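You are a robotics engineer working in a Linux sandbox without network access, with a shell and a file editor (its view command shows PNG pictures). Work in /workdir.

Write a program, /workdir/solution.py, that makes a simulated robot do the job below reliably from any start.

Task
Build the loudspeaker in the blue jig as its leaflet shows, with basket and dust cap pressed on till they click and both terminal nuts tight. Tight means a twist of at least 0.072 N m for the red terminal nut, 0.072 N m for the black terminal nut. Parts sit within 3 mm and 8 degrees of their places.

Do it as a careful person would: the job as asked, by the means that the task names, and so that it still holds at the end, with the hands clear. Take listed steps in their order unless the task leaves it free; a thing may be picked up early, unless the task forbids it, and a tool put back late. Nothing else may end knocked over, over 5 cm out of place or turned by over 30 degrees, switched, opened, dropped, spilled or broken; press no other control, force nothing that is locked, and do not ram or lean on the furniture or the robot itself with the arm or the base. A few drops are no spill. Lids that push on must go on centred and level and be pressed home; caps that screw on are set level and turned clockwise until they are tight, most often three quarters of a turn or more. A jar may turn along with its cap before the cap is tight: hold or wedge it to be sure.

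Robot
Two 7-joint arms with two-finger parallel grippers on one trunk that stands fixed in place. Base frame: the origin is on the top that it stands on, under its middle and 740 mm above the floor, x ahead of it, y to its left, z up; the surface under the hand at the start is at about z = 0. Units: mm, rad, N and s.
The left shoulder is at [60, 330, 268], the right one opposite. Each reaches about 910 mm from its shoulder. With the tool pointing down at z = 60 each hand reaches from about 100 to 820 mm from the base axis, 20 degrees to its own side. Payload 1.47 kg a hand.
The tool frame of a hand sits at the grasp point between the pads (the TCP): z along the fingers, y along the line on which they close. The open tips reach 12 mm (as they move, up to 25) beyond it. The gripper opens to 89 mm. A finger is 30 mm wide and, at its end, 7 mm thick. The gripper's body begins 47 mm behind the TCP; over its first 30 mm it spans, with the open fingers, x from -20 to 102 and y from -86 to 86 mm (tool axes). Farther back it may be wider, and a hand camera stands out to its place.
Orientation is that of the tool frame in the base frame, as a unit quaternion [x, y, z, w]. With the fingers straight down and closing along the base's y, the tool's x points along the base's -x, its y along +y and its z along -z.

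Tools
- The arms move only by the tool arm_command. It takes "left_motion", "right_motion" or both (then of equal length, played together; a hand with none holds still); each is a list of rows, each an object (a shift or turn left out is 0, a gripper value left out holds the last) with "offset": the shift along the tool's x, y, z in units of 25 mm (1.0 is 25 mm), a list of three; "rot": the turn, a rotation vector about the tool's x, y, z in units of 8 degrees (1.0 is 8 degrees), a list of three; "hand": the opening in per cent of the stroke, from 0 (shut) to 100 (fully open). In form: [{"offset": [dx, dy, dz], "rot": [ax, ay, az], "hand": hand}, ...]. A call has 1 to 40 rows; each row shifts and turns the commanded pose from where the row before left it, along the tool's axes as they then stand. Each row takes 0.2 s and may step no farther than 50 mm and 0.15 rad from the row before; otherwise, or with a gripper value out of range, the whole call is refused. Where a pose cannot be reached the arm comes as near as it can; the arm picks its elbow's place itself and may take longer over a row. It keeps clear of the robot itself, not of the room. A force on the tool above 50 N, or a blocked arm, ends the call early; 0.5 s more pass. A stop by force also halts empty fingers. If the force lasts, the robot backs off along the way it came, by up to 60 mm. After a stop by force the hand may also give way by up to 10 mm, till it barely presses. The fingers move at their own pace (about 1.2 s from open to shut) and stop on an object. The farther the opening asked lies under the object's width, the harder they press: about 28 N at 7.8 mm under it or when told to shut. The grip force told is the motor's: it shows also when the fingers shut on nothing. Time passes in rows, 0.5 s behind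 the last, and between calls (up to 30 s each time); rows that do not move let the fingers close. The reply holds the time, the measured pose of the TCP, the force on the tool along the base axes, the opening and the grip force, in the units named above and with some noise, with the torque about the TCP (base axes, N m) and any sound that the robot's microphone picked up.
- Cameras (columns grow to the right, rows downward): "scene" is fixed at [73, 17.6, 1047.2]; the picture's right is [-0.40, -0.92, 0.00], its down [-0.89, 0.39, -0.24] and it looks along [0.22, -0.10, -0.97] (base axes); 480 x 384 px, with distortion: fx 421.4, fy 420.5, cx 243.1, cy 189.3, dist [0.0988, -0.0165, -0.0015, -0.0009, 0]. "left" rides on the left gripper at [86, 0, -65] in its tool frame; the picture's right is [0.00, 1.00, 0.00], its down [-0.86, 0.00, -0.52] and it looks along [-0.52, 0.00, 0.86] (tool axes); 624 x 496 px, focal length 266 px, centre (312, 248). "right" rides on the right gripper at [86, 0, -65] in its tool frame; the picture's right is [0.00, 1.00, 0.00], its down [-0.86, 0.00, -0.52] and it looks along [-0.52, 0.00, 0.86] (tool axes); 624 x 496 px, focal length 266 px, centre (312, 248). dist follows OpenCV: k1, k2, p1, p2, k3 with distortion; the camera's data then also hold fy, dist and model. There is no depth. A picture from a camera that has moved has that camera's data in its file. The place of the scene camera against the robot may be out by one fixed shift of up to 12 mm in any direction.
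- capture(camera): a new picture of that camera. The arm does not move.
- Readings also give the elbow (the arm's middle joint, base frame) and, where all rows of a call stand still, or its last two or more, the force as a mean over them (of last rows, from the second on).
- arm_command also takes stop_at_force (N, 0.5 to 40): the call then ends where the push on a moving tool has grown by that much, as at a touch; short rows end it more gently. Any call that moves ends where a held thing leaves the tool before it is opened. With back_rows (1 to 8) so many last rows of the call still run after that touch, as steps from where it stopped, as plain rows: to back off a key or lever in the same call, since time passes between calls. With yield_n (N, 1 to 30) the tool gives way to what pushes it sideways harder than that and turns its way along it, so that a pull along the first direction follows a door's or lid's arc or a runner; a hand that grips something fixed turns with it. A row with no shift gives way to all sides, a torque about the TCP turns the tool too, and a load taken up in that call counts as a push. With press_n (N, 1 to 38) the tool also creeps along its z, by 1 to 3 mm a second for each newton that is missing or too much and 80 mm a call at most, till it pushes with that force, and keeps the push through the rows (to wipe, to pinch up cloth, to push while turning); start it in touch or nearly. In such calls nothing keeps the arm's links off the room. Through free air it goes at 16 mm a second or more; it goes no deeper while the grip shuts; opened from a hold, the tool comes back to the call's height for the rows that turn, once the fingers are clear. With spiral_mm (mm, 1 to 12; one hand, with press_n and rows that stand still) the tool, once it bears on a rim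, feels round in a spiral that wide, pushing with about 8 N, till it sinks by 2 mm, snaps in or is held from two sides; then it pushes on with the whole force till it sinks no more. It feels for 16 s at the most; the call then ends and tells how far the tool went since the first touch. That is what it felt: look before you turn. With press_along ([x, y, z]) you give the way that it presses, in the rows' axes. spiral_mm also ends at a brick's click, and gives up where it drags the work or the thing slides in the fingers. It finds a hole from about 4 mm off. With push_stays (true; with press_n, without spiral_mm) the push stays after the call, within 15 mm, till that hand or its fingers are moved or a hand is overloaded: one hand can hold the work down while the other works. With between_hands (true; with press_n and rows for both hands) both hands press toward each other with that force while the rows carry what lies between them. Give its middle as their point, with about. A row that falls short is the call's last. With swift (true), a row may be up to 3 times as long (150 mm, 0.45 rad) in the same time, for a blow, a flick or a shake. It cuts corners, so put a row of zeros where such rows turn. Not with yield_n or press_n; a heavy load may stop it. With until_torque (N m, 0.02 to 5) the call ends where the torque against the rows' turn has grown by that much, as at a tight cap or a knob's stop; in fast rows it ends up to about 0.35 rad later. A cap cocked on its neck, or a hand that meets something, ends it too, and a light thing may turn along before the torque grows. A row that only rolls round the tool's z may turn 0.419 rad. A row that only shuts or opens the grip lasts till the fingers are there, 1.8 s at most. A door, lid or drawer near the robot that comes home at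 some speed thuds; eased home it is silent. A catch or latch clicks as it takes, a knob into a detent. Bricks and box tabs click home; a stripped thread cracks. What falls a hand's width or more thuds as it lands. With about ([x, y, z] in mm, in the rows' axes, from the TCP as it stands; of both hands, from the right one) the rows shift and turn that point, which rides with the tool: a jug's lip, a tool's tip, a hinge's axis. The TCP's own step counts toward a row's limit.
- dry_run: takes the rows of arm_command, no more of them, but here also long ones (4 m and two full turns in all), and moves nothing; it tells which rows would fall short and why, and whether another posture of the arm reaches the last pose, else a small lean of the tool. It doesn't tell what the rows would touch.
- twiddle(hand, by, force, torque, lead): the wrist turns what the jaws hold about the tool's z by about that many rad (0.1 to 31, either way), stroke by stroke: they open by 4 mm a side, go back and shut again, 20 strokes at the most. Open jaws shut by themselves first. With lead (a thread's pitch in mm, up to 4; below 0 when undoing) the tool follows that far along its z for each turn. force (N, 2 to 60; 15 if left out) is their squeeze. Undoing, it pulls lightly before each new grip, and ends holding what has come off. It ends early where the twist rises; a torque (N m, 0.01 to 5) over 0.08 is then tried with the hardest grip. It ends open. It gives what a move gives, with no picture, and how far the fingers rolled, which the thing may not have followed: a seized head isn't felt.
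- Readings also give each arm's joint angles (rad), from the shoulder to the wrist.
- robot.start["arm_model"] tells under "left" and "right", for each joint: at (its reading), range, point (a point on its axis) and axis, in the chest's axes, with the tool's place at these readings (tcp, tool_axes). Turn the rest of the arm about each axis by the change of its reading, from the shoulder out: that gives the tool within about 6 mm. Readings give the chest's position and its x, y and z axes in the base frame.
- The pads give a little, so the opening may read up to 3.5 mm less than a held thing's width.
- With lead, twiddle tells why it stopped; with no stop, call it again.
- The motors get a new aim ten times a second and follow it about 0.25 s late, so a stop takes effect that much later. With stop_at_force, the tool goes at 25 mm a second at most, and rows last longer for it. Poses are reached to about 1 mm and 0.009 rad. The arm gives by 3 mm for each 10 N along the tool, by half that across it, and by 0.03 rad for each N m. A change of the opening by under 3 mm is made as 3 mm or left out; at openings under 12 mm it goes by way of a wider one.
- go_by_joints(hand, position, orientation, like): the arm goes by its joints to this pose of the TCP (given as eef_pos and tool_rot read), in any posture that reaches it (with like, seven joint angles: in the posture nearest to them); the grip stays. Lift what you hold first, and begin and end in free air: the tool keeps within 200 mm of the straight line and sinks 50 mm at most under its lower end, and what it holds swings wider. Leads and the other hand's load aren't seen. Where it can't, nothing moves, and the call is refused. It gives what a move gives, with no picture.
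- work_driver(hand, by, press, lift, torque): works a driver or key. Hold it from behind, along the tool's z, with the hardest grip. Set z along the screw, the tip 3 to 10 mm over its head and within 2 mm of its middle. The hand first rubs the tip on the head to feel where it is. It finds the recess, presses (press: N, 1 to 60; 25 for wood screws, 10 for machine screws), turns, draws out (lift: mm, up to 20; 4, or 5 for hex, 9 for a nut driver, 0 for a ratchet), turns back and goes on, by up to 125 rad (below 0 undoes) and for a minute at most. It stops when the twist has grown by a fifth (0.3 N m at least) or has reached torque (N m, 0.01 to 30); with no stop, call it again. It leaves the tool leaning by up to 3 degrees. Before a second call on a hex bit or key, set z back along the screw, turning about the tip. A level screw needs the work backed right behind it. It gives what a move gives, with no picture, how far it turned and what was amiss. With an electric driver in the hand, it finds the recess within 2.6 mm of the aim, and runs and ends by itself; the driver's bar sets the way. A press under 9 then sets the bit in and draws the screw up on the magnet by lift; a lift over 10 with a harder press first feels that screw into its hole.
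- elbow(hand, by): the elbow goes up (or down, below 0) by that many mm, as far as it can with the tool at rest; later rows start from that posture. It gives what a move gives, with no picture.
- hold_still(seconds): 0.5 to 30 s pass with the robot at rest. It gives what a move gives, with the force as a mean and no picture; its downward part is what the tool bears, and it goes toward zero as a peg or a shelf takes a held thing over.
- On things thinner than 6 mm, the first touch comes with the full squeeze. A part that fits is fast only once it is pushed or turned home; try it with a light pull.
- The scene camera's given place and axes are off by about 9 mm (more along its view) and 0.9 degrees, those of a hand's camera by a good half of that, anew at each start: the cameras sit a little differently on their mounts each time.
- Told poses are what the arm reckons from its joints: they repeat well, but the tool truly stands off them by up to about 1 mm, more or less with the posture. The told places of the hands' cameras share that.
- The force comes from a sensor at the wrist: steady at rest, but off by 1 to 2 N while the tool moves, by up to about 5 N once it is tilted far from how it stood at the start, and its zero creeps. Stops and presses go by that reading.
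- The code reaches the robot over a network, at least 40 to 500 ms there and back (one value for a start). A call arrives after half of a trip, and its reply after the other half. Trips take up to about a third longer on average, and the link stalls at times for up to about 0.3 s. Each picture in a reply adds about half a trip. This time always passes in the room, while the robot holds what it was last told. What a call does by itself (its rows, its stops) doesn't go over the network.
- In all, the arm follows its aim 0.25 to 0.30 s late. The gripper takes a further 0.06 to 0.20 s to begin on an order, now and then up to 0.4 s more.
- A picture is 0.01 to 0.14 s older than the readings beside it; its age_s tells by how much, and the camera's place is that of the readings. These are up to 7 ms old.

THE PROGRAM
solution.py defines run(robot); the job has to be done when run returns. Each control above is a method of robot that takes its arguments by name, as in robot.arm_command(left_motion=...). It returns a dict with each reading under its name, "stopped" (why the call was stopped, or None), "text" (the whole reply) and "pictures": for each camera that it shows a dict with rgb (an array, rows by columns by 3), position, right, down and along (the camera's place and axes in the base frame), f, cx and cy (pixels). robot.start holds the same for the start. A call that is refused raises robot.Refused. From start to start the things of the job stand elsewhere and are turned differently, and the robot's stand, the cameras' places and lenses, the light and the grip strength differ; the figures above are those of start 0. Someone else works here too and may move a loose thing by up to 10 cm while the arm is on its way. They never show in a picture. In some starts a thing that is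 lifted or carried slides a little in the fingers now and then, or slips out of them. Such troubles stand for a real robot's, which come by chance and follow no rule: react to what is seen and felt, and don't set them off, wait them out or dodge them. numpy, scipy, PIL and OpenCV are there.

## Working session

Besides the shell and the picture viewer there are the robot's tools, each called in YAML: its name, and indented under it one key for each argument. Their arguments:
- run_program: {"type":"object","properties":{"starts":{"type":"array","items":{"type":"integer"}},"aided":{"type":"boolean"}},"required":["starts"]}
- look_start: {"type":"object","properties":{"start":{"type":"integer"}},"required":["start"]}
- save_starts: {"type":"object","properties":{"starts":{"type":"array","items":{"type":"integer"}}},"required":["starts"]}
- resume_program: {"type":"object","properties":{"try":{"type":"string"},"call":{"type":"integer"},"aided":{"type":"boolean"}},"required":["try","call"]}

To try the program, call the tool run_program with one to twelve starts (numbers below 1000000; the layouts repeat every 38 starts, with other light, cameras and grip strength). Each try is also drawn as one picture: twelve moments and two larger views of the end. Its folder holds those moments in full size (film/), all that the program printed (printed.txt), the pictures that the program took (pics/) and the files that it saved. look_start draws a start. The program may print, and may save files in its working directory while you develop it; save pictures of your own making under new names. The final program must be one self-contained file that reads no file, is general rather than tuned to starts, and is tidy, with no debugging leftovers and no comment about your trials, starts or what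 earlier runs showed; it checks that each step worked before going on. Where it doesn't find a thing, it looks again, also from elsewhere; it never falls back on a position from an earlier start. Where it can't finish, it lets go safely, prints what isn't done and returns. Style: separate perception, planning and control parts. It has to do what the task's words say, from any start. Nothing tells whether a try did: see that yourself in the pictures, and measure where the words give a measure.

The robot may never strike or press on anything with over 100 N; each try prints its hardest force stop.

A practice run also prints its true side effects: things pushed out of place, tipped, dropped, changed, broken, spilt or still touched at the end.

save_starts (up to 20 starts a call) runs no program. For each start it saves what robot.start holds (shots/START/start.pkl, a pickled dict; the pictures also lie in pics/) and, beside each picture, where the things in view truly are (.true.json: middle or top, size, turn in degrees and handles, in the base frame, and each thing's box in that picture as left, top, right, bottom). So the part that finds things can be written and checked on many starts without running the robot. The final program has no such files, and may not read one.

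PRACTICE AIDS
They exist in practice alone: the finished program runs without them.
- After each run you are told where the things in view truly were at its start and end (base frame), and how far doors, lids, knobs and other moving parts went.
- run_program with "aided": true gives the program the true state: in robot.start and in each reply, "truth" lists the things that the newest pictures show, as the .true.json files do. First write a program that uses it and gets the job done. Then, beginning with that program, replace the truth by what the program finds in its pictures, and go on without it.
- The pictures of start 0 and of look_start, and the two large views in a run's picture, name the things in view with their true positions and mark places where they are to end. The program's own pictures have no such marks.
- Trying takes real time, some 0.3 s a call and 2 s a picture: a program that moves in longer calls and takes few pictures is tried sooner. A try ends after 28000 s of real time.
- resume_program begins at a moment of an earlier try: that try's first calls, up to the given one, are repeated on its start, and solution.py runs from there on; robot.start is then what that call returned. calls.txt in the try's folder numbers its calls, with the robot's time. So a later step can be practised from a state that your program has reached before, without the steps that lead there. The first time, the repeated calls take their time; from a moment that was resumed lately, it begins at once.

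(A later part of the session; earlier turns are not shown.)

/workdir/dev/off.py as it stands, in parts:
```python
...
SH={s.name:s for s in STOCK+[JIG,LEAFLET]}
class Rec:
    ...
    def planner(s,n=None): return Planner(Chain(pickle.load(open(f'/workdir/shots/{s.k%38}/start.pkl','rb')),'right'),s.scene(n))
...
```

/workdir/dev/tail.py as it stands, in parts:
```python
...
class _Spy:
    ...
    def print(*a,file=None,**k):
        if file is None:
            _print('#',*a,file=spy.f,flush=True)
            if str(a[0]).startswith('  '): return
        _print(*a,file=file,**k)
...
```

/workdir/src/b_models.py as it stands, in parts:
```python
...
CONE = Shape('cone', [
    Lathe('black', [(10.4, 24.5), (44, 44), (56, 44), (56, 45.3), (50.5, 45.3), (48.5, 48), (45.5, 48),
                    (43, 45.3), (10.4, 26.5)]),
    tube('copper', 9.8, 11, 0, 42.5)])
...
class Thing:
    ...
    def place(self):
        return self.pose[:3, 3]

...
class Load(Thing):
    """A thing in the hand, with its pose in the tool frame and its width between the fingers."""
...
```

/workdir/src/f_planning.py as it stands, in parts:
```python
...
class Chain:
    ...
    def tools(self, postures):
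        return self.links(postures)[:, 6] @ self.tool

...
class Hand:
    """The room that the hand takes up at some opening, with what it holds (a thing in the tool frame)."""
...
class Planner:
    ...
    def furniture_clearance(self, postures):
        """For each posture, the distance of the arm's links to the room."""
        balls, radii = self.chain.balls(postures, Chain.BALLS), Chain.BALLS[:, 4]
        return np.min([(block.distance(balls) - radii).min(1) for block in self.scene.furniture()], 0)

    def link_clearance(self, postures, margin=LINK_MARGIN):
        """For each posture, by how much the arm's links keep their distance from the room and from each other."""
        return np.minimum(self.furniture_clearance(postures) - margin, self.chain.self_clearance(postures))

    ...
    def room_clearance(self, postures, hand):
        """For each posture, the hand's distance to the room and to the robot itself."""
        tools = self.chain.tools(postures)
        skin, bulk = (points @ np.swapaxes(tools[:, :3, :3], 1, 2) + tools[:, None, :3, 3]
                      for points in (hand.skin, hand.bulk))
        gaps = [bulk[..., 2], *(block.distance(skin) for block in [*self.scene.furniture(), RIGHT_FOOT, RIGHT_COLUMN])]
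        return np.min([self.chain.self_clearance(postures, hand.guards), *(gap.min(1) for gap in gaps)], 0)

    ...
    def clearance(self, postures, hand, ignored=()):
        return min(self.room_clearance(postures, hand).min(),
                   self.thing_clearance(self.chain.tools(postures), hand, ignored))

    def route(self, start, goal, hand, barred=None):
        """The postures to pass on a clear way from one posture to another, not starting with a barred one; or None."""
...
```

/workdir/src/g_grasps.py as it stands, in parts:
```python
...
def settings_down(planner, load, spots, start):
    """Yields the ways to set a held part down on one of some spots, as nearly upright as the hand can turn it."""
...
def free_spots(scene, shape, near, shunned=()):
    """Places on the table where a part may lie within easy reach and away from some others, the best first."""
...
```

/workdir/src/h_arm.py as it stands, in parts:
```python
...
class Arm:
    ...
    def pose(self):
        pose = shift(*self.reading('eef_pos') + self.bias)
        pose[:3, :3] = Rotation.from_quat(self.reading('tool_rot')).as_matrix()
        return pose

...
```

```bash
cd /workdir; cat src/g_grasps.py
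```

```text
# ======================================================================================
# Planning: the steps of the leaflet, grasps and places
# ======================================================================================

ALL_ROUND = [turn(z=yaw) for yaw in range(0, 360, 15)]
EITHER_WAY = [turn(z=90), turn(z=-90)]
PITCHES = (-62, 42)
ROOM_MARGIN, TIGHT_MARGIN = 4.0, -0.5


@dataclass
class Grip:
    """How a part is held: across its width, along the y of one of some spots.

    The fingertips stand at a height on it; if they have to, as high as `highest` or as low as `lowest`.
    A makeshift grip only serves to get the part out of a tight place.
    """
    width: float
    height: float
    highest: float
    lowest: float = 1.0
    spots: list = field(default_factory=lambda: ALL_ROUND)
    offset: float = 0.0
    makeshift: bool = False

    def holds(self, thing, lean, offsets):
        """Yields tool poses that lean against a thing's faces, and how far within the pads' edges it then lies."""
        ground = thing.lowest + 1
        for spot in self.spots:
            quarter = min((0, 90, 180, -90), key=lambda pitch: (thing.pose @ spot @ tool_pose(UP, 0, pitch))[2, 2])
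            quarter = quarter if tilt_of(thing.pose @ spot) > 55 else 0
            level = min(self.highest, thing.shape.height / 2) if quarter else self.highest
            for pitch, offset in itertools.product({lean, -lean}, offsets):
                pad = spot @ tool_pose(level * UP, 0, quarter + pitch) @ shift(offset if pitch < 0 else -offset)
                corners = carry(pad, grid((-15, 15), (-self.width / 2 - 10, self.width / 2 + 10), [0]))
                down = -(thing.pose @ pad)[2, 2]
                depths = [(carry(thing.pose, corners)[:, 2].min() - ground) / max(down, 0.1), 7]
                if not quarter:
                    depths.append((corners[:, 2].min() - (self.lowest if lean else self.height)) / -pad[2, 2])
                if min(depths) > -0.01 and down > 0.5:
                    yield thing.pose @ pad @ shift(z=min(depths) - tip_reach(self.width)), min(*depths, 15 - abs(offset))


GASKET_ENDS = [along_arc(32 * side) @ shift(-0.2, 8.2 * side) for side in (1, -1)]
GASKET_SPOTS = [spot @ way for spot in (shift(-1.1), *GASKET_ENDS) for way in EITHER_WAY]
GASKET_SHOULDERS = [along_arc(27.7 * side) @ shift(-0.65, 3 * side) @ way for side in (1, -1) for way in EITHER_WAY]
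GASKET_SPANS = [shift(-9.5), flat(-9.5, 0, 0, 180)]
COIL_SPOTS = [spot @ shift(z=24) @ turn(x=180) for spot in ALL_ROUND]
RIM_SPOTS = [turn(z=side) @ shift(54.8) @ way for side in (90, -90, 0) for way in EITHER_WAY]

GRIPS = {
    POLE_PLATE: [Grip(18, 10, 16, 9.5)],
    COPPER_RING: [Grip(26, 1, 3.4)],
    MAGNET: [Grip(58, 2.5, 8.5)],
    TOP_PLATE: [Grip(54, 3.5, 5.6)],
    BASKET: [Grip(18.5, 30, 35, 30, RIM_SPOTS)],
    **{shape: [Grip(15, 1.5, 5.7, offset=5)] for shape in COLLARS.values()},
    **{shape: [Grip(20.5, 6.5, 9.4)] for shape in NUTS.values()},
    SPIDER: [Grip(28, 3, 5.5, 3)],
    CONE: [Grip(22, 37, 40, 36), Grip(22, 12, 16, 3, COIL_SPOTS, makeshift=True)],
    DUST_CAP: [Grip(30, 2, 4)],
    GASKET: [Grip(10.5, 3.7, 6.4, spots=GASKET_SPOTS), Grip(10.5, 3.7, 6.4, spots=GASKET_SHOULDERS),
             Grip(77.8, 2, 6.4, spots=GASKET_SPANS, makeshift=True)],
}

# For the parts that click: the opening at which the fingertips bear on them, and the height at which they do.
PRESS_SPOTS = {BASKET: (33.0, 12.0), DUST_CAP: (0.0, 14.0)}


@dataclass(eq=False)
class Step:
    """A part goes to a seat in the frame of its base.

    Above the seat by `mouth`, it meets what guides it; above it by `proud`, it is let go or has to be driven home.
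    """
    shape: Shape
    base: Shape
    seat: np.ndarray
    mouth: float
    proud: float = 0.0

    @property
    def rest(self):
        """How far above its seat the part stays when it is let go."""
        return 0.0 if self.shape in COLLARS.values() else self.proud

    @property
    def central(self):
        return not self.seat[:2, 3].any()


STEPS = [
    Step(POLE_PLATE, JIG, shift(z=6), 3),
    Step(COPPER_RING, POLE_PLATE, shift(z=8), 14),
    Step(MAGNET, POLE_PLATE, shift(z=5), 9),
    Step(TOP_PLATE, MAGNET, shift(z=9), 3),
    Step(BASKET, TOP_PLATE, shift(z=8.2), 13, 1.4),
    *(Step(COLLARS[paint], BASKET, shift(*STUDS[paint], 38.7), 19, 9) for paint in ('black', 'red')),
    *(Step(NUTS[paint], BASKET, shift(*STUDS[paint], 46.7), 11, 4.4) for paint in ('red', 'black')),
    Step(SPIDER, BASKET, shift(z=12.2), 3),
    Step(CONE, BASKET, shift(z=-5), 24),
    Step(DUST_CAP, CONE, shift(z=37.3), 6, 1.0),
    *(Step(GASKET, BASKET, turn(z=side) @ shift(GASKET_RADIUS, 0, 40.2), 5) for side in (180, 90, 0, 270)),
]
BASKET_STEP = next(step for step in STEPS if step.shape is BASKET)


def seat_of(scene, step):
    base = next(thing for thing in scene.things() if thing.shape is step.base)
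    yaw = heading(base.place - carry(scene.jig.pose, (-77, 0, 0))) if base.shape.round else yaw_of(base.pose)
    if step.shape is GASKET:
        yaw += wrap(yaw_of(scene.jig.pose) - yaw) / 2
    return flat(*base.place, yaw) @ step.seat


def open_seats(scene, shape):
    """The poses in which a part would rest if it fell into its place now. A gasket segment may also lie askew there."""
    steps = itertools.takewhile(lambda step: step.shape is shape, [step for step in STEPS if step not in scene.built])
    seats = [shift(z=step.rest) @ seat_of(scene, step) for step in steps]
    askew = grid((0, 8, 16, 25), range(-36, 37, 12)) if shape is GASKET and seats else []
    return seats + [seats[0] @ flat(-inward, 0, 3, twist) for inward, twist in askew]


def sits(thing, seat):
    """Whether a thing is on a seat. The basket may take the parts under it along, as far as their play allows."""
    play = 3.8 if thing.shape is BASKET else 2.3
    twist = 0 if thing.shape.round else abs(wrap(yaw_of(thing.pose) - yaw_of(seat)))
    return (apart(shift(*thing.middle), seat) < play and twist < 4 and tilt_of(thing.pose) < 7
            and -2.5 < thing.place[2] - seat[2, 3] < 1.5 and thing.highest - thing.shape.height - seat[2, 3] < 2.4)


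@dataclass
class Approach:
    """A path that leads straight in, from a pose in free air to the pose where the fingers do their work."""
    path: tuple
    posture: np.ndarray
    opening: float
    merit: float
    width: float = 0.0
    lean: float = 0.0
    square: bool = False
    easy: bool = False

    @property
    def hover(self):
        return self.path[0]

    @property
    def pose(self):
        return self.path[1]


def hover_over(pose, hand, along, least):
    """The pose from which the hand comes straight in along some line, clear of whatever lies on the table."""
    return shift(*along * max(least, (SAFE_HEIGHT - hand.lowest(pose)) / max(along[2], 0.8))) @ pose


def along_path(path):
    """Poses of the tool on its way in; and, if the path goes on, along it and on the way out."""
    ends = [(path[1], path[0]), (path[-2], path[-1])][:len(path) - 1]
    shares = 0, 0.12, 0.25, 0.4, 0.55, 0.7, 0.85
    return [shift(*share * (hover - pose)[:3, 3]) @ pose for pose, hover in ends for share in shares] + list(path[2:])


def approaches(planner, paths, openings, start, ignored=(), least=2.0, merits=itertools.repeat(0), tight=False):
    """Those of some paths that are clear at one of some openings, the best first.

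    The hand keeps at least `least` from the things on the table, and a margin from the room unless the place is tight.
    """
    found, hands = [], [Hand(opening) for opening in openings]
    for path, postures, reached, merit in zip(paths, *planner.postures(paths, tight), merits) if paths else ():
        for hand in hands if reached else ():
            room = planner.room_clearance(postures, hand).min() - (TIGHT_MARGIN if tight else ROOM_MARGIN)
            gap = min(room, planner.thing_clearance(along_path(path), hand, ignored) - least) if room > 0 else room
            if gap > 0:
                merit += (4 * np.log(min(gap, 18) + 1) + hand.opening / 2 - 4 * planner.chain.cramped(postures).any()
                          - length((postures[0] - start) * JOINT_COSTS) - 20 * reaches_back(postures[0]))
                found.append(Approach(path, postures[0], hand.opening, merit))
                break
    return sorted(found, key=lambda approach: -approach.merit)


def pitch_for(hold):
    """The pitch of the hand at which a part that sits so in the fingers is upright."""
    return heading(-hold[[2, 0], 2])


def grasps(planner, thing, start, ignored=()):
    """Yields the ways to take a thing: square to it, then leaning more and more, and last those with little room.

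    A thing that lies upside down on the table is taken with a strong lean, so that the hand can turn it over.
    """
    grips, tilt, on_table = GRIPS[thing.shape], tilt_of(thing.pose), thing.lowest < 4
    tiers = [(0, [grips[0].offset]), (0, (9, -9)), *((lean, (12, 8, 2, -5)) for lean in (8, 16, 25, 34, 42, 50))]
    tiers = [(*tier, False) for tier in (tiers[::-1] if tilt > 130 and on_table else tiers)]
    tiers += [(lean, (14, 11, 6, 0, -6, -11), True) for lean in (12, 20, 29, 38, 46, 56)]
    for (lean, offsets, tight), grip in itertools.product(tiers, grips):
        hand, paths, merits = Hand(grip.width), [], []
        for pose, within in [hold for hold in grip.holds(thing, lean, offsets) if not hand.cuts(hold[0], thing)]:
            hold = inverse(pose) @ thing.pose
            paths.append((hover_over(pose, hand, -pose[:3, 2], 40), pose))
            merits.append(2 * min(within, 4) - max(hold[0, 3], -3 * hold[0, 3]) / 6
                          - abs(pitch_for(hold) - np.clip(pitch_for(hold), *PITCHES)) / 3)
        openings = min(grip.width + 13, FULL_OPENING), grip.width + (5 if tight else 7)
        for grasp in approaches(planner, paths, openings, start, [thing, *ignored], 2.0 * on_table, merits, tight):
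            grasp.width, grasp.lean, grasp.square = grip.width, lean, not (grip.makeshift or lean or tilt > 55)
            grasp.easy = not grip.makeshift and lean < 30 and not tight and not reaches_back(grasp.posture)
            if Hand(grasp.opening).cuts(grasp.pose, thing):
                grasp.opening = openings[-1]
            yield grasp


def blockers(planner, ways, movable):
    """The fewest of some movable things that have to go before one of some ways is clear."""
    def in_the_way(way):
        tools, hand, things = along_path(way.path), Hand(way.opening), planner.scene.things()
        return [other for other in movable if planner.thing_clearance(tools, hand, set(things) - {other}) < 2.5]

    return min(map(in_the_way, itertools.islice(ways, 12)), key=len, default=[])


def pulls(scene, thing):
    """Shifts that take a thing out of a tight place, the best first."""
    skin = thing.skin()[::9]
    taken = cKDTree(np.vstack([other.skin() for other in scene.things() if other is not thing]))

    def freedom(pull):
        swept = skin + np.linspace(pull / 5, pull, 9)[:, None]
        gaps = [block.distance(skin + pull + height * UP).min() for block in scene.furniture() for height in (0, 70)]
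        gaps += [RIGHT_COLUMN.distance(skin + pull).mean() - 80, length(thing.place + pull - scene.jig.place) - 40,
                 2 * ((skin + pull)[:, 0].min() - scene.TABLE_BACK) - 80]
        barred = min(block.distance(swept).min() for block in [*scene.furniture(), RIGHT_FOOT]) < -2
        return min(*gaps, 70) - length(pull) / 8 - 35 * (taken.query(swept)[0].min() < 4) - 200 * barred

    shifts = [reach * toward(side) for reach, side in [(0, 0.0), *grid((30, 55, 85, 125), range(0, 360, 20))]]
    return list(itertools.takewhile(np.any, sorted(shifts, key=freedom, reverse=True)))


def on_edge(side, lean, spin):
    """A pose of the shut hand that leans to some side, with the lowest edge of its fingertips on the origin."""
    pose = turn(z=side) @ turn(y=lean) @ tool_pose((0, 0, 0), spin)
    tips = carry(pose, grid((-15, 15), (-7, 7), [tip_reach(0)]))
    return shift(*-tips[np.argsort(tips[:, 2])[:2]].mean(0)) @ pose


def perches(thing):
    """Yields poses that put the ends of the pads on top of a thing, each with how well it will lead it."""
    top = thing.skin()[thing.skin()[:, 2] > thing.highest - 0.6]
    along = [(thing.pose @ along_arc(angle))[:3, 3] for angle in (0, 18, -18, 32, -32)]
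    for side, lean, spin in grid(range(0, 360, 10), range(12, 63, 10), (0, 180)):
        across = [thing.middle + reach * toward(side) for reach in (-3, 3)]
        for rank, spot in enumerate(along if thing.shape is GASKET else across):
            point = top[length((top - spot)[:, :2]).argmin()]
            yield shift(*point) @ on_edge(side, lean, spin), -rank - abs(lean - 35) / 8


def hooks(thing, pull):
    """Yields poses that put the fingertips just behind a thing, each with how well it will lead it."""
    skin, fingers, ahead = thing.skin()[::3], finger_boxes(0)[:4], unit(pull)
    middle = np.r_[skin.mean(0)[:2], max(thing.highest - 3.5, thing.lowest + 4.5)]
    skews, side = ((0, 15, -15, 180), 12) if thing.shape.round else (range(-90, 91, 30), 25)
    backs = np.arange(0, thing.shape.radius + 20)[:, None] * ahead
    for lean, skew, spin, aside in grid((20, 34, 47), skews, range(0, 360, 90), (0, side, -side)):
        pose = shift(*middle + aside * np.cross(UP, ahead)) @ on_edge(heading(pull) + skew, lean, spin)
        gaps = np.min([box.distance(carry(inverse(pose), skin + backs[:, None])) for box in fingers], 0)
        if gaps.min() < 0 < gaps[-1].min() - 2:
            clear = np.flatnonzero(gaps.min(1) < 2)[-1] + 1
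            glancing = thing.shape.round * abs(wrap(heading(middle - skin[gaps[clear].argmin()]) - heading(pull)))
            yield shift(*-backs[clear]) @ pose, -abs(skew) / 20 - abs(aside) / 8 - lean / 8 - glancing / 3


def drags(planner, thing, start, ignored=()):
    """Yields the ways to draw a low thing out of a tight place: with the fingertips on its top, or else behind it."""
    def ways(contacts, *shifts):
        ends = [(hover_over(pose, hand, -pose[:3, 2], 40), pose) for pose, _ in contacts]
        paths = [(hover, pose, *(shift(*part) @ pose for part in shifts), *(shift(*last) @ hover for last in shifts[-1:]))
                 for hover, pose in ends]
        return approaches(planner, paths, [0], start, [thing, *ignored], 1.0, [merit for _, merit in contacts], True)

    hand, shifts = Hand(0), [] if thing.shape in TALL else pulls(planner.scene, thing)
    on_top = [(way.pose, way.merit) for way in ways(list(perches(thing)) if shifts else [])[:60]]
    for behind, pull in itertools.product((False, True), shifts):
        yield from ways(list(hooks(thing, pull)) if behind else on_top, *np.linspace(pull / 4, pull, 4))


def placings(planner, load, seats, start, least=0.3):
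    """The ways to bring a held part to one of some seats."""
    hand, poses = Hand(load.width, load), [seat @ inverse(load.pose) for seat in seats]
    paths = [(hover_over(pose, hand, UP, 35), pose) for pose in poses]
    return approaches(planner, paths, (load.width + 7, load.width + 4), start, least=least)


def settings_down(planner, load, spots, start):
    """Yields the ways to set a held part down on one of some spots, as nearly upright as the hand can turn it."""
    needed, stances = pitch_for(load.pose), [np.eye(4)]
    for pitch in np.sign(needed) * np.arange(min(abs(needed) - 5, 62), 25, -10):
        tool = tool_pose((0, 0, 0), 0, pitch)
        tool[:3, 3] = np.r_[-carry(tool, load.middle)[:2], 0.5 - Hand(load.width, load).lowest(tool)]
        stances.append(tool @ load.pose)
    for stance, spot in itertools.product(stances[int(abs(needed) > 62):], spots):
        yield from placings(planner, load, [shift(*spot) @ spin @ stance for spin in ALL_ROUND], start, 4)


def reaches_down(planner, tips, yaws, opening, start, ignored=(), least=2.0):
    """The ways to bring the empty hand's fingertips straight down to a point, at one of some yaws."""
    hand, poses = Hand(opening), [tool_pose(tips + tip_reach(opening) * UP, yaw) for yaw in yaws]
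    paths = [(hover_over(pose, hand, UP, 20), pose) for pose in poses]
    return approaches(planner, paths, [opening], start, ignored, least)


def free_spots(scene, shape, near, shunned=()):
    """Places on the table where a part may lie within easy reach and away from some others, the best first."""
    low, high = scene.area()
    spots = grid(np.arange(low[0] + 80, high[0], 12), np.arange(low[1] + 90, high[1] - 40 - shape.radius, 12), [3])
    reach = length(spots[:, :2] - RIGHT_COLUMN.at)
    spots = spots[(reach > 265) & (reach < 620)]
    taken = cKDTree(np.vstack([thing.skin()[::5, :2] for thing in scene.things()]))
    gaps = [taken.query(spots[:, :2])[0], length(spots - scene.jig.place) - 85]
    gaps += [block.distance(spots) - 25 for block in scene.furniture()]
    shunned = [*shunned, *(thing.middle for thing in scene.loose if thing.shape in TALL)]
    gaps += [length((spots - place)[:, :2]) - 90 for place in shunned]
    gaps = np.min(gaps, 0) - shape.radius
    merits = np.minimum(gaps, 40 if shape in TALL else 25) - length(spots - near) / 40
    chosen = []
    for spot in spots[np.argsort(-merits)][gaps[np.argsort(-merits)] > 3]:
        if all(length(spot - other) > 40 for other in chosen):
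            chosen.append(spot)
            yield spot * [1, 1, 0]
```

```bash
cd /workdir; cat dev/tail.py; sed -n 1,200p dev/off.py
```

```text
# ---- development wrapper
import pickle as _pk, time as _time, traceback as _tb
np.set_printoptions(suppress=True, linewidth=200)
_S=[];_N=[];_B=[]
def NOTE(tag,thing,views,others=()): _N.append((tag,thing.shape.name,thing.pose.copy(),[v.index for v in views],views[0].camera.mount.copy() if views else None,[(o.shape.name,o.pose.copy()) for o in others]))
_vi=Arm.view_in
def _view_in(self,reply):
    v=_vi(self,reply);p=dict(reply['pictures'][self.side],w=self.opening,tag='',truth=reply.get('truth'),call=self.robot.n);p['rgb']=cv2.imencode('.png',v.rgb)[1];v.index=len(_S);_S.append(p);return v
Arm.view_in=_view_in
_bi=Builder.__init__
def _init(self,robot): _bi(self,robot);_B.append(self)
Builder.__init__=_init
def _state(b):
    T=lambda t:t and (t.shape.name,t.pose.copy());s=b.scene
    return dict(wall=s.wall,jig=T(s.jig),leaflet=T(s.leaflet),loose=[T(t) for t in s.loose],built=[T(s.built.get(k)) for k in STEPS],load=T(b.scene.load),mount=b.camera.mount,hue=b.camera.table_hue,bias=b.arm.bias,over=b.overreach,q=b.arm.posture)
def restore(b,st):
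    SH={s.name:s for s in STOCK+[JIG,LEAFLET]};T=lambda t:t and Thing(SH[t[0]],t[1]);s=b.scene
    s.wall,s.jig,s.leaflet,s.loose,s.built=st['wall'],T(st['jig']),T(st['leaflet']),[T(t) for t in st['loose']],{k:T(t) for k,t in zip(STEPS,st['built']) if t}
    b.scene.load=st['load'] and Load(SH[st['load'][0]],st['load'][1],GRIPS[SH[st['load'][0]]][0].width);b.camera.mount=st['mount'];b.camera.table_hue=st['hue'];b.arm.bias=st['bias'];b.overreach=st['over']
class _Spy:
    def __init__(s,r): s.r=r;s.start=r.start;s.Refused=r.Refused;s.n=0;s.f=open('log.txt','w');s.states={}
    def __getattr__(s,name):
        def call(**k):
            if _B: s.states[s.n]=_state(_B[-1])
            a={x:(y if not x.endswith('motion') else (len(y),{p:np.round(q,3).tolist() for p,q in y[0].items()})) for x,y in k.items() if x not in('orientation',)}
            a={x:(np.round(y,2).tolist() if x in('position','like') else y) for x,y in a.items()}
            try: r=getattr(s.r,name)(**k)
            except s.Refused as e: print('REFUSED',name,a,e,file=s.f,flush=True);print('  REFUSED',name,e);raise
            s.n+=1;extra=[l for l in r['text'].split('\n') if not re.match(r'(left_|right_|chest|t:|picture)',l)]
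            print(s.n,name,a,'->',*[r.get(x) for x in('t','right_eef_pos','right_contact_force','right_torque','right_width','right_finger_force','right_joint angles')],extra,file=s.f,flush=True) if name!='capture' else print(s.n,'capture',len(_S),file=s.f)
            return r
        return call
_run=run;_print=print
def run(robot):
    global print
    spy=_Spy(robot)
    def print(*a,file=None,**k):
        if file is None:
            _print('#',*a,file=spy.f,flush=True)
            if str(a[0]).startswith('  '): return
        _print(*a,file=file,**k)
    try: (globals().get('experiment') or _run)(spy)
    finally:
        _pk.dump(dict(shots=_S,notes=_N,states=spy.states),open('rec.pkl','wb'));_print('cpu',round(_time.process_time()))
import glob,pickle,json,time,sys,os
exec(''.join(open(f).read() for f in sorted(glob.glob('/workdir/src/*.py'))))
np.set_printoptions(precision=2,suppress=True,linewidth=170)
def draw(view,thing,others=(),size=300,pad=10,label=''):
    o=Outline.of(thing,view,others);uv=view.project(carry(thing.pose,o.points));al=view.project(thing.skin())
    lo=np.clip(al.min(0)-pad,0,[600,470]).astype(int);hi=np.clip(al.max(0)+pad,lo+16,[624,496]).astype(int)
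    z=min(size/(hi-lo));im=cv2.resize(view.rgb[lo[1]:hi[1],lo[0]:hi[0],::-1],None,fx=z,fy=z,interpolation=cv2.INTER_CUBIC)
    im=(255*(im/255.)**.75).astype(np.uint8)
    for q,w in zip(uv,o.weights): cv2.circle(im,tuple(((q-lo+.5)*z).astype(int)),1 if w==1 and size>250 else 0,(0,255,0) if w==1 else (255,0,255),-1)
    im=im[::-1,::-1].copy();cv2.putText(im,label,(2,12),0,.42,(0,255,255),1);return im
def tile(ims,n,name='/workdir/v/a.jpg'):
    h=max(i.shape[0] for i in ims);w=max(i.shape[1] for i in ims)
    o=np.zeros((h*((len(ims)+n-1)//n),w*n,3),np.uint8)
    for k,i in enumerate(ims): o[k//n*h:k//n*h+i.shape[0],k%n*w:k%n*w+i.shape[1]]=i
    cv2.imwrite(name,o,[1,90])
NAMES={'pole plate':POLE_PLATE,'copper ring':COPPER_RING,'ring magnet':MAGNET,'top plate':TOP_PLATE,'speaker basket':BASKET,'red terminal collar':COLLARS['red'],'black terminal collar':COLLARS['black'],'red terminal nut':NUTS['red'],'black terminal nut':NUTS['black'],'yellow spider':SPIDER,'speaker cone':CONE,'dust cap':DUST_CAP,'gasket segment':GASKET,'cone stand':CONE_STAND,'loudspeaker leaflet':LEAFLET}
def true_thing(t):
    sh=NAMES.get(t['name'])
    if sh is None: return None
    x,y,z=t['centre'];P=flat(x,y,t['foot_top_z'][0] if not t['tilt'] else 0,t['yaw']+90)
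    P=P@shift({BASKET:13,GASKET:6,LEAFLET:-96.5}.get(sh,0));th=Thing(sh,P);th.tilt=t['tilt'];return th
def truth_of(k):
    T={}
    for c in ('scene','right','left'):
        for t in json.load(open(f'/workdir/shots/{k%38}/pics/000_{c}.true.json'))['things']: T[(t['name'],tuple(t['centre']))]=t
    return list(T.values())
def load(d):
    S=pickle.load(open(d+'/shots.pkl','rb'));cam=Camera(S[0]);V=[View(s,cam,s['w'],None) for s in S];T={}
    for s,v in zip(S,V):
        v.tag=s['tag']
        for t in s.get('truth') or []: T[(t['name'],tuple(t['centre']))]=t
    for t in truth_of(int(d.split('start')[-1])): T[(t['name'],tuple(t['centre']))]=t
    return V,cam,list(T.values())
DS=sorted(glob.glob('/workdir/runs/011_*'))+['/workdir/runs/010_start3','/workdir/runs/010_start25']
def loadc(d):
    V,cam,T=load(d);sc=Scene();cam.mount,jp=pickle.load(open('/workdir/dev/cal.pkl','rb'))[d];sc.jig=Thing(JIG,jp);sc.wall=jp[1,3]-360
    th=[x for x in map(true_thing,T) if x];return V,cam,th,sc
SH={s.name:s for s in STOCK+[JIG,LEAFLET]}
class Rec:
    def __init__(s,d):
        s.d=d=sorted(glob.glob(f'/workdir/runs/{d}'))[-1];s.__dict__.update(pickle.load(open(d+'/rec.pkl','rb')));s.last=s.states[max(s.states)]
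        s.cam=Camera(s.shots[0]);s.cam.mount=s.last['mount'];s.cam.table_hue=s.last['hue'];s.c={};s.k=int(d.split('start')[-1].split('_')[0])
    def v(s,i):
        if i not in s.c: p=s.shots[i];s.c[i]=View(dict(p,rgb=cv2.imdecode(p['rgb'],1)),s.cam,p['w'],None);s.c[i].index=i
        return s.c[i]
    def V(s,r): return [s.v(i) for i in r]
    def scene(s,n=None):
        st=s.states[n] if n is not None else s.last;T=lambda t:t and Thing(SH[t[0]],t[1]);c=Scene()
        c.wall,c.jig,c.leaflet,c.loose,c.built=st['wall'],T(st['jig']),T(st['leaflet']),[T(t) for t in st['loose']],{k:T(t) for k,t in zip(STEPS,st['built']) if t};return c
    def planner(s,n=None): return Planner(Chain(pickle.load(open(f'/workdir/shots/{s.k%38}/start.pkl','rb')),'right'),s.scene(n))
    def show(s,sel=lambda tag,name:True,n=6,size=300,pad=14):
        tile([draw(s.v(i),Thing(SH[name],pose),[Thing(SH[a],b) for a,b in o],size,pad,f'{i} {tag} {name}') for tag,name,pose,vs,m,o in s.notes if sel(tag,name) for i in vs],n)
    def pics(s,r,n=4,f=.6):
        ims=[cv2.resize(s.v(i).rgb[::-1,::-1,::-1],None,fx=f,fy=f,interpolation=cv2.INTER_AREA) for i in r]
        for i,im in zip(r,ims): cv2.putText(im,str(i),(2,14),0,.5,(0,255,255),1)
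        tile(ims,n)
def layout(k):
    T=truth_of(k);th=[x for x in map(true_thing,T) if x];sc=Scene()
    L=[t for t in T if t['name']=='loudspeaker leaflet']
    if not L: return None,None
    x,y,_=L[0]['centre'];sc.jig=Thing(JIG,flat(x-254,y));sc.wall=y-360
    sc.leaflet=[t for t in th if t.shape is LEAFLET][0];sc.loose=[t for t in th if t.shape is not LEAFLET]
    return sc,Planner(Chain(pickle.load(open(f'/workdir/shots/{k%38}/start.pkl','rb')),'right'),sc)
def NOTE(*a): pass
JIGS=pickle.load(open('/workdir/dev/jigs.pkl','rb'))
def layout(k):
    T=truth_of(k);th=[x for x in map(true_thing,T) if x];sc=Scene();x,y=np.ravel(JIGS[k])[:2]
    sc.jig=Thing(JIG,flat(x,y));sc.wall=y-360
    L=[t for t in th if t.shape is LEAFLET];sc.leaflet=L[0] if L else Thing(LEAFLET,shift(x+157,y));sc.loose=[t for t in th if t.shape is not LEAFLET]
    return sc,Planner(Chain(pickle.load(open(f'/workdir/shots/{k%38}/start.pkl','rb')),'right'),sc)
```

```bash
cd /workdir; cat src/e_scene.py src/i_looking.py
```

```text
STOCK = [POLE_PLATE, COPPER_RING, MAGNET, TOP_PLATE, BASKET, *COLLARS.values(), *NUTS.values(), SPIDER, CONE,
         DUST_CAP, *[GASKET] * 4, CONE_STAND]
TALL = (CONE, BASKET, JIG)


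class Scene:
    """What is known of the room and of the things in it: those that lie loose, are built in (by step) or are held."""

    TABLE_BACK, KIT_WIDTH = -50.0, 800.0

    def __init__(self):
        self.wall, self.jig, self.leaflet = -1100.0, None, None
        self.loose, self.built, self.load = [], {}, None
        self.disturbed = set()

    @property
    def front(self):
        """The x of the wall ahead, which the leaflet stands against."""
        return self.leaflet.place[0] + 205 if self.leaflet else 630.0

    def area(self, middle=None, reach=0.0):
        """Two corners of the table that the kit lies on, or of the part of it round a place."""
        corners = np.array([[self.TABLE_BACK, self.wall], [self.front, self.wall + self.KIT_WIDTH]])
        if middle is None:
            return corners
        return np.clip([middle[:2] - reach, middle[:2] + reach], corners[0], corners[1] + [0, 100])

    def furniture(self, wary=True):
        """What the arm must keep off. Until the leaflet is found, being wary adds all places where it might stand."""
        blocks = [Box('wall', (-1000, -2000, -100), (2000, self.wall, 2000)),
                  Box('wall', (self.front, -2000, -100), (2000, 2000, 2000)), *LEFT_ARM_PARKED, *MAST]
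        if self.leaflet:
            pose, half = self.leaflet.pose, 211
        elif wary:
            pose, half = shift(self.jig.place[0] + 130 if self.jig else 400), 1500
        else:
            return blocks
        return [*blocks, Box('paper', (-1, -half, -200), (328, half, 2), pose @ turn(y=-54))]

    def in_sight(self, sight, points):
        """Whether neither the fingers, nor the room, nor the robot's base hide some points."""
        seen = sight.shows(points, 2)
        for block in self.furniture(wary=False) + [RIGHT_COLUMN, RIGHT_FOOT]:
            seen[seen] = ~block.hides(sight.eye, points[seen], 0)
        return seen

    def things(self):
        return [thing for thing in [self.jig, *self.parts()] if thing]

    def parts(self):
        return [*self.built.values(), *self.loose]

    def around(self, thing):
        """The other things that may hide some of a thing."""
        return [other for other in self.things() if other is not thing
                and apart(other.pose, thing.pose) < other.shape.radius + thing.shape.radius + 2 * other.shape.height]

    def overhanging(self, thing, floor):
        """The loose things that reach over a thing, above some height."""
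        plan = cKDTree(thing.skin()[:, :2])
        return [other for other in self.loose if other is not thing and other.shape is not CONE_STAND
                and (plan.query(other.skin()[other.skin()[:, 2] > floor, :2])[0] < 4).any()]

    def missing(self):
        return list(Counter(STOCK) - Counter(thing.shape for thing in [*self.parts(), self.load] if thing))

    def forget_moved(self, views, kept=None):
        """Forgets the loose things that some new views no longer show in their places, and gives them."""
        moved = []
        for thing in [thing for thing in self.loose if thing is not kept]:
            others = self.around(thing)
            near = [view for view in best_views(thing, views, self, others, 2) if length(view.eye - thing.middle) < 360]
            if near and paint_match(thing, near, others) < 0.5 and examine(thing, near, self, others)[1] < 0.3:
                print('  forget', thing.shape, thing.place.round())  # DEV
                NOTE('forget', thing, near, others)  # DEV
                self.loose.remove(thing)
                moved.append(thing)
        return moved

    def discover(self, views, area):
        """Looks in some views for the things that are missing; first for those that may hide others."""
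        for tall in (True, False):
            shapes = [shape for shape in self.missing() if (shape in TALL) == tall]
            if not shapes:
                continue
            chart = Chart(views, self, *area, [thing for thing in self.things() if thing.shape in (CONE, BASKET)])
            matches = []
            for shape in shapes:
                count = 3 + 2 * STOCK.count(shape)
                for thing in cone_candidates(chart, self) if shape is CONE else chart.candidates(shape, count):
                    hiders = [other for other in self.around(thing) if other.shape in TALL]
                    matches.append(examine(thing, views, self, hiders, 4, *leeway(thing)))
            self.admit(matches)

    def discover_stray(self, shape, views, area, guesses=()):
        """Looks in some views for a part that has fallen: at some likely poses, and then anywhere in an area."""
        for candidates in ([Thing(shape, pose) for pose in guesses], stray_candidates(shape, views, self, area)):
            if shape in self.missing():
                self.admit([examine(thing, views, self, self.around(thing), 3, 3, 12) for thing in candidates])

    def measure(self, thing, views):
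        """Fits a loose thing to some close views. One that may have fallen is tried in each way that it could rest."""
        def fits_of(guesses):
            return [examine(guess, views, self, self.around(thing), 4, *leeway(guess)) for guess in guesses]

        fits, disturbed = fits_of(resting_poses(thing)), thing.shape in self.disturbed
        if disturbed and thing.shape not in (*FACES_ALIKE, *TALL):
            fits += fits_of(guess.turned_over() for guess in resting_poses(thing))
        if disturbed and thing.shape in WHEELS and thing.lowest < 5 and best_of(fits)[1] < 0.8:
            fits += fits_of(thing.on_rim(side) for side in range(0, 360, 24))
        if len(fits) > 1: print('  either way', *[np.round([tilt_of(t.pose), t.lowest, m], 2) for t, m in fits])  # DEV
        return max(fits, key=lambda fit: plausibility(*fit, views, self.around(thing)))

    def has_room_for(self, thing):
        blocks = [*self.furniture(wary=False), RIGHT_FOOT, RIGHT_COLUMN]
        return (all((block.distance(thing.skin()) < -3).mean() < 0.15 for block in blocks)
                and thing.lowest > -9 and not any(map(thing.overlaps, self.parts())))

    def admit(self, matches):
        """Takes in the missing things that match the pictures best."""
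        for thing, match in sorted(matches, key=lambda pair: -pair[1]):
            if match > GOOD_MATCH and thing.shape in self.missing() and self.has_room_for(thing):
                self.loose.append(simplest(thing))
                print('  found', thing.shape, thing.place.round(), round(tilt_of(thing.pose)), round(match, 2))  # DEV


def simplest(thing):
    """The same thing: top up if its faces are alike, with its y level if it is round, and flat if it nearly is."""
    if thing.shape in FACES_ALIKE and thing.pose[2, 2] < 0:
        thing = thing.turned_over()
    thing = Thing(thing.shape, thing.pose @ turn(z=thing.shape.round * heading(thing.pose[2])))
    level = Thing(thing.shape, flat(*thing.middle[:2], 0, 0 if thing.shape.round else yaw_of(thing.pose)))
    if thing.shape is CONE or length(thing.pose[2, :2]) > 0.14 or thing.highest > thing.shape.height + 2.5:
        return thing
    return level if thing.pose[2, 2] > 0 else level.turned_over()


def levelled(thing, height):
    """The pose of a nearly upright thing, if it is known to stand level at some height."""
    return flat(*thing.middle[:2], height, yaw_of(thing.pose))


def leeway(thing):
    """By how much the height and the tilt of a loose thing may differ from what is expected."""
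    lies_flat = thing.shape is not CONE and length(thing.pose[2, :2]) < 1e-3 and thing.lowest < 3
    return (0.5, 0.0) if lies_flat else (4.0, 6.0)


# ======================================================================================
# Control: looking
# ======================================================================================


class Observer:
    """Takes the right hand's camera about, to keep the scene up to date.

    `views` are the pictures since anything was last moved, and `lost` is a thing that is no longer where it was.
    """

    def __init__(self, robot):
        self.robot, self.scene = robot, Scene()
        self.arm = Arm(robot, 'right', self.scene)
        self.planner, self.camera = self.arm.planner, self.arm.camera
        self.views, self.lost = [], None

    def look(self):
        self.views.append(self.arm.look())
        return self.views[-1]

    def look_from(self, poses, count=None):
        """Takes a picture from each pose that the arm gets to, or from the first few."""
        views = []
        for pose in poses:
            try:
                self.arm.travel(pose)
            except Trouble:
                continue
            views.append(self.look())
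            if len(views) == count:
                break
        return views

    def survey(self, area, count):
        self.arm.spread(FULL_OPENING)
        return self.look_from(survey_poses(self.planner, self.camera, area, self.views, count, self.arm.posture))

    def look_at(self, thing, eyes=()):
        poses = viewpoints(self.planner, self.camera, thing, self.arm.hand, eyes, self.arm.posture)
        return self.look_from(itertools.islice(poses, 6), 1)

    def park_left_arm(self):
        left, parked = Arm(self.robot, 'left', self.scene), tool_pose((470, 480, 400), 20)
        left.swing(parked, left.planner.chain.postures(parked[None])[0][0])

    def explore(self):
        """Finds the wall, the jig, the leaflet and the parts."""
        scene = self.scene
        self.views.append(self.arm.view_in(self.robot.start))
        scene.wall = find_wall(self.views, scene) + 15
        self.find_jig()
        scene.leaflet = find_leaflet(scene.jig, self.views)
        self.survey(scene.area(), 9)
        scene.wall -= 150
        scene.wall = find_wall(self.views, scene) + 2
        scene.leaflet = find_leaflet(scene.jig, self.views)
        scene.discover(self.views, scene.area())
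        upright = [thing for thing in scene.things() if thing.shape not in (CONE, CONE_STAND, GASKET)]
        calibrate(self.camera, upright, self.views, (3, 2, 1.5))
        if scene.missing():
            self.survey(scene.area(), 6)
            scene.discover(self.views, scene.area())

    def find_jig(self):
        """Finds the jig, and looks at it from all round to learn where the camera sits on the hand."""
        scene = self.scene
        area = np.array([[100, scene.wall + 150], [560, scene.wall + 600]])
        for _ in range(5):
            self.survey(area, 2)
            scene.jig = jig = find_jig(self.views, scene, area)
            if jig:
                outward = heading(jig.place[:2] - RIGHT_COLUMN.at)
                sides = (-130, 115), (-60, 140), (10, 115), (80, 140), (150, 115)
                views = self.look_from(tool_pose(carry(jig.pose, (-24, 0, height)), outward + yaw)
                                       for yaw, height in sides)
                align_with_readings(self.camera, self.views)
                scene.jig = calibrate_on_jig(self.camera, jig, views, self.views)
            if scene.jig:
                return
        raise Trouble('the jig was not found')

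    def lose(self, thing):
        """Notes that a thing has gone from its place."""
        if thing in self.scene.loose:
            self.scene.loose.remove(thing)
        self.scene.disturbed.add(thing.shape)
        self.views, self.lost = [], thing

    def take_stock(self, area, stray=None):
        """Brings the scene up to date in an area. A stray shape is sought in any pose."""
        if not self.views:
            raise NoWay('the camera could not be brought to look')
        self.scene.forget_moved(self.views)
        self.scene.discover(self.views, area)
        if stray in self.scene.missing():
            middle = np.r_[area.mean(0), 0]
            views = sorted(self.views, key=lambda view: length(view.eye - middle))[:int(np.ptp(area[:, 0]) / 38)]
            self.scene.discover_stray(stray, views, area, open_seats(self.scene, stray))

    def find_lost(self):
        """Looks round the place where a thing was lost."""
        scene, thing, self.lost = self.scene, self.lost, None
        area = scene.area(thing.middle, 150)
        self.survey(area, 2)
        self.take_stock(area)
        if thing.shape in scene.missing():
            self.survey(area, 2)
            for _ in range(3):
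                self.look_at(Thing(MAGNET, shift(*thing.middle[:2], 40)), [view.eye for view in self.views[4:]])
            self.take_stock(area, thing.shape)

    def locate(self, thing, views):
        """Measures a loose thing in some close views, and checks that all round it is as it was."""
        scene, others = self.scene, self.scene.around(thing)
        fitted, match = scene.measure(thing, views)
        print('  locate', thing.shape, step_between(thing.pose, fitted.pose).round(1), fitted.place.round(1), round(match, 2))  # DEV
        NOTE('locate', fitted, views, others)  # DEV
        if match > (FAINT_MATCH if thing.shape is GASKET else GOOD_MATCH):
            thing.pose = fitted.pose
        elif best_views(thing, views, scene, others, 1):
            self.lose(thing)
            raise Trouble(f'the {thing.shape} is not where it was')
        for other in scene.forget_moved(views[-1:], thing):
            self.lose(other)
            raise Trouble(f'the {other.shape} is not where it was')
```

```bash
cd /workdir; cat > /tmp/t1.py <<'E'
exec(open('/workdir/dev/off.py').read())
R=Rec('063_start258');n=882
st=R.states[n];P=R.planner(n);sc=P.scene
load=Load(SH[st['load'][0]],st['load'][1],22);sc.load=load;q=st['q']
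print(q,sc.wall,sc.front,sc.leaflet.place)
print([(t.shape.name,t.place.round()) for t in sc.loose])
tool=P.chain.tools(q[None])[0]
for sh in ([np.array([478.7,-419.5,20])],[]):
    spots=list(itertools.islice(free_spots(sc,CONE,tool[:3,3],sh),10));print(spots)
    ways=list(itertools.islice(settings_down(P,load,spots,q),8));print(len(ways))
    for w in ways[:4]: print(w.pose[:3,3],w.posture,bool(P.route(q,w.posture,Hand(w.opening,load))))
h=Hand(22,load)
print(P.link_clearance(q[None]),P.furniture_clearance(q[None]),P.room_clearance(q[None],h),P.clearance(q[None],h))
for n in (882,884,890,896,902,903): print(R.states[n]['q'],P.furniture_clearance(R.states[n]['q'][None]))
E
time python /tmp/t1.py; ./pr 063_start249 190 | awk '/--- red nut/{p=1} p' | head -60
```

```text
[ 1.58  0.29 -1.76  2.34  0.2   0.84 -1.85] -493.5 649.9898854532111 [ 444.99 -132.22   -0.87]
[('dust cap', array([ 272., -228.,    1.])), ('spider', array([ 277., -380.,   -0.])), ('cone stand', array([ 390., -380.,    0.])), ('gasket segment', array([ 379., -211.,    0.])), ('gasket segment', array([ 150., -395.,    0.])), ('gasket segment', array([ 385., -467.,    0.])), ('gasket segment', array([ -17., -178.,    0.]))]
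[array([318. ,  52.5,   0. ]), array([270. ,  52.5,   0. ]), array([186. ,  16.5,   0. ]), array([222. ,  40.5,   0. ]), array([294. ,  88.5,   0. ]), array([246. ,  88.5,   0. ]), array([330. , 124.5,   0. ]), array([186. ,  64.5,   0. ]), array([270. , 124.5,   0. ]), array([354. , 160.5,   0. ])]
8
[321.57  48.94  62.67] [ 1.02  0.09  0.    2.17 -0.17  0.93 -1.23] False
[320.52  48.14  62.67] [ 1.02  0.11  0.    2.14 -0.15  0.97 -0.98] False
[322.37  49.99  62.67] [ 1.02  0.07  0.    2.2  -0.18  0.88 -1.48] False
[319.31  47.64  62.67] [ 1.01  0.12  0.    2.11 -0.12  1.01 -0.75] False
[array([318. ,  52.5,   0. ]), array([270. ,  52.5,   0. ]), array([186. ,  16.5,   0. ]), array([222. ,  40.5,   0. ]), array([294. ,  88.5,   0. ]), array([246. ,  88.5,   0. ]), array([330. , 124.5,   0. ]), array([186. ,  64.5,   0. ]), array([270. , 124.5,   0. ]), array([354. , 160.5,   0. ])]
8
[321.57  48.94  62.67] [ 1.02  0.09  0.    2.17 -0.17  0.93 -1.23] False
[320.52  48.14  62.67] [ 1.02  0.11  0.    2.14 -0.15  0.97 -0.98] False
[322.37  49.99  62.67] [ 1.02  0.07  0.    2.2  -0.18  0.88 -1.48] False
[319.31  47.64  62.67] [ 1.01  0.12  0.    2.11 -0.12  1.01 -0.75] False
[24.46] [34.46] [25.5] 25.502954115563625
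[ 1.58  0.29 -1.76  2.34  0.2   0.84 -1.85] [34.46]
[ 1.6   0.27 -1.78  2.35  0.18  0.83 -1.84] [33.13]
[ 1.64  0.23 -1.82  2.35  0.12  0.83 -1.79] [28.61]
[ 1.65  0.23 -1.82  2.35  0.12  0.83 -1.8 ] [30.02]
[ 1.66  0.22 -1.84  2.35  0.1   0.82 -1.78] [28.07]
[ 1.28  0.1  -1.44  2.39 -0.06  0.71 -1.65] [16.81]
--- red nut 844.8 447
either way [0 -1.61 1] [180 -0.44 1]
locate red nut [0 0.2 11.6 180 0 0] [170.3 -117.7 11.6] 1.0
either way [180 -0.72 1] [0 -1.99 1]
locate red nut [0 -0.2 -0.3] [170.2 -117.9 11.3] 1.0
down red nut lean 50 20.5 20.4 False [-0.5 -0.6 -0.2 0.1 0 -0.2]
grip [-0.1 0.1 -0.2] 0.53
load 20.4 [0.2 0 -0.2 0.1 0 0.1] 0.0
aside [286 -139 30.] 88 [0 -0.1 -1 0 0.1 0]
found red nut [254 -171 -1.] 0 1.0
either way [0 -1.76 1] [180 -0.6 1]
locate red nut [-0.4 -0.1 11.4 180 0 0] [253.9 -170.6 11.4] 1.0
either way [180 -0.82 1] [0 -1.94 1]
locate red nut [0.1 0.1 -0.2] [254 -170.5 11.2] 1.0
down red nut lean 50 20.5 20.4 False [-0.3 -0.5 0.3 0.1 0 -0.2]
grip [-0.2 -0.1 -0.3] 0.56
load 20.4 [0.9 -0.1 -1 0.5 0 0.5] 0.2
aside [242 -107 30.] 88 [0.3 -0.1 -0.6 -0.1 -0.1 0]
found red nut [196 -139 -1.] 0 1.0
either way [0 -1.67 0.99] [180 -0.48 1]
locate red nut [0 -0.1 11.5 180 0 0] [196.4 -139.4 11.5] 1.0
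either way [180 -0.93 0.98] [0 -2.01 0.98]
locate red nut [0 0.1 -0.4] [196.4 -139.3 11.1] 0.98
down red nut lean 50 20.5 20.8 False [-0.3 -0.3 0.2 0 0 0.2]
grip [0 0 0] 0.69
load 20.8 [0.2 0 -0.1 0.4 0 0.5] 0.0
aside [302 -107 30.] 88 [-0.2 0.1 -1 0 -0.3 -0.1]
found red nut [258 -131 -1.] 0 0.98
either way [0 -1.76 1] [180 -0.52 1]
locate red nut [-0.1 -0.1 11.5 180 0 0] [257.8 -130.8 11.5] 1.0
either way [180 -0.91 1] [0 -2.01 1]
locate red nut [0.1 0.2 -0.4] [257.9 -130.6 11.1] 1.0
down red nut lean 50 20.5 20.8 False [-0.2 -0.3 0.2 -0.1 0.1 0]
grip [-0.1 0 -0.1] 0.85
load 20.8 [0.2 0 -0.2 0.2 0 0.2] 0.1
aside [317 -27 30.] 88 [0.5 -0.2 -0.8 0.1 0 0]
found red nut [298 -71 -1.] 0 0.94
either way [0 -1.52 0.9] [180 -0.79 0.99]
locate red nut [0.1 0.1 11.2 180 0 0] [297.9 -71.3 11.2] 0.99
either way [180 -0.98 0.99] [0 -2.13 0.99]
locate red nut [0 -0.2 -0.2] [297.9 -71.5 11] 0.99
down red nut lean 50 20.5 20.8 False [-0.2 -0.3 0 -0.1 0.1 0]
grip [-0.1 -0.1 -0.1] 0.74
load 20.8 [0.1 0 -0.2 0.4 0 0.4] 0.1
aside [412 -65 30.] 88 [-0.3 -0.1 -1.2 0.1 -0.1 -0.1]
found red nut [363 -77 -1.] 0 0.93
either way [0 -1.62 1] [180 -0.52 1]
locate red nut [0 -0.2 11.5 180 0 0] [363 -76.9 11.5] 1.0
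either way [180 -0.93 0.99] [0 -2.05 1]
locate red nut [-0.1 0 -0.4] [363 -76.9 11.1] 0.99
down red nut lean 50 20.5 20.8 False [-0.4 -0.3 0 -0.1 -0.2 0]
grip [-0.1 0.1 -0.1] 0.86
load 20.8 [0.5 -0.1 -0.6 0.4 0 0.5] 0.2
aside [306 12 30.] 88 [-0.3 -0.1 -0.9 0.1 0 -0.1]
found red nut [308 -35 -1.] 0 0.99
Trouble: no grip suits the red nut.
--- red nut 1242.9 655
either way [0 -1.87 1] [180 -0.58 1]
locate red nut [-0.1 -0.2 11.4 180 0 0] [307.8 -35.4 11.4] 1.0
either way [180 -1.15 1] [0 -2.11 0.98]
real	0m41.196s
user	0m39.845s
sys	0m1.337s
```

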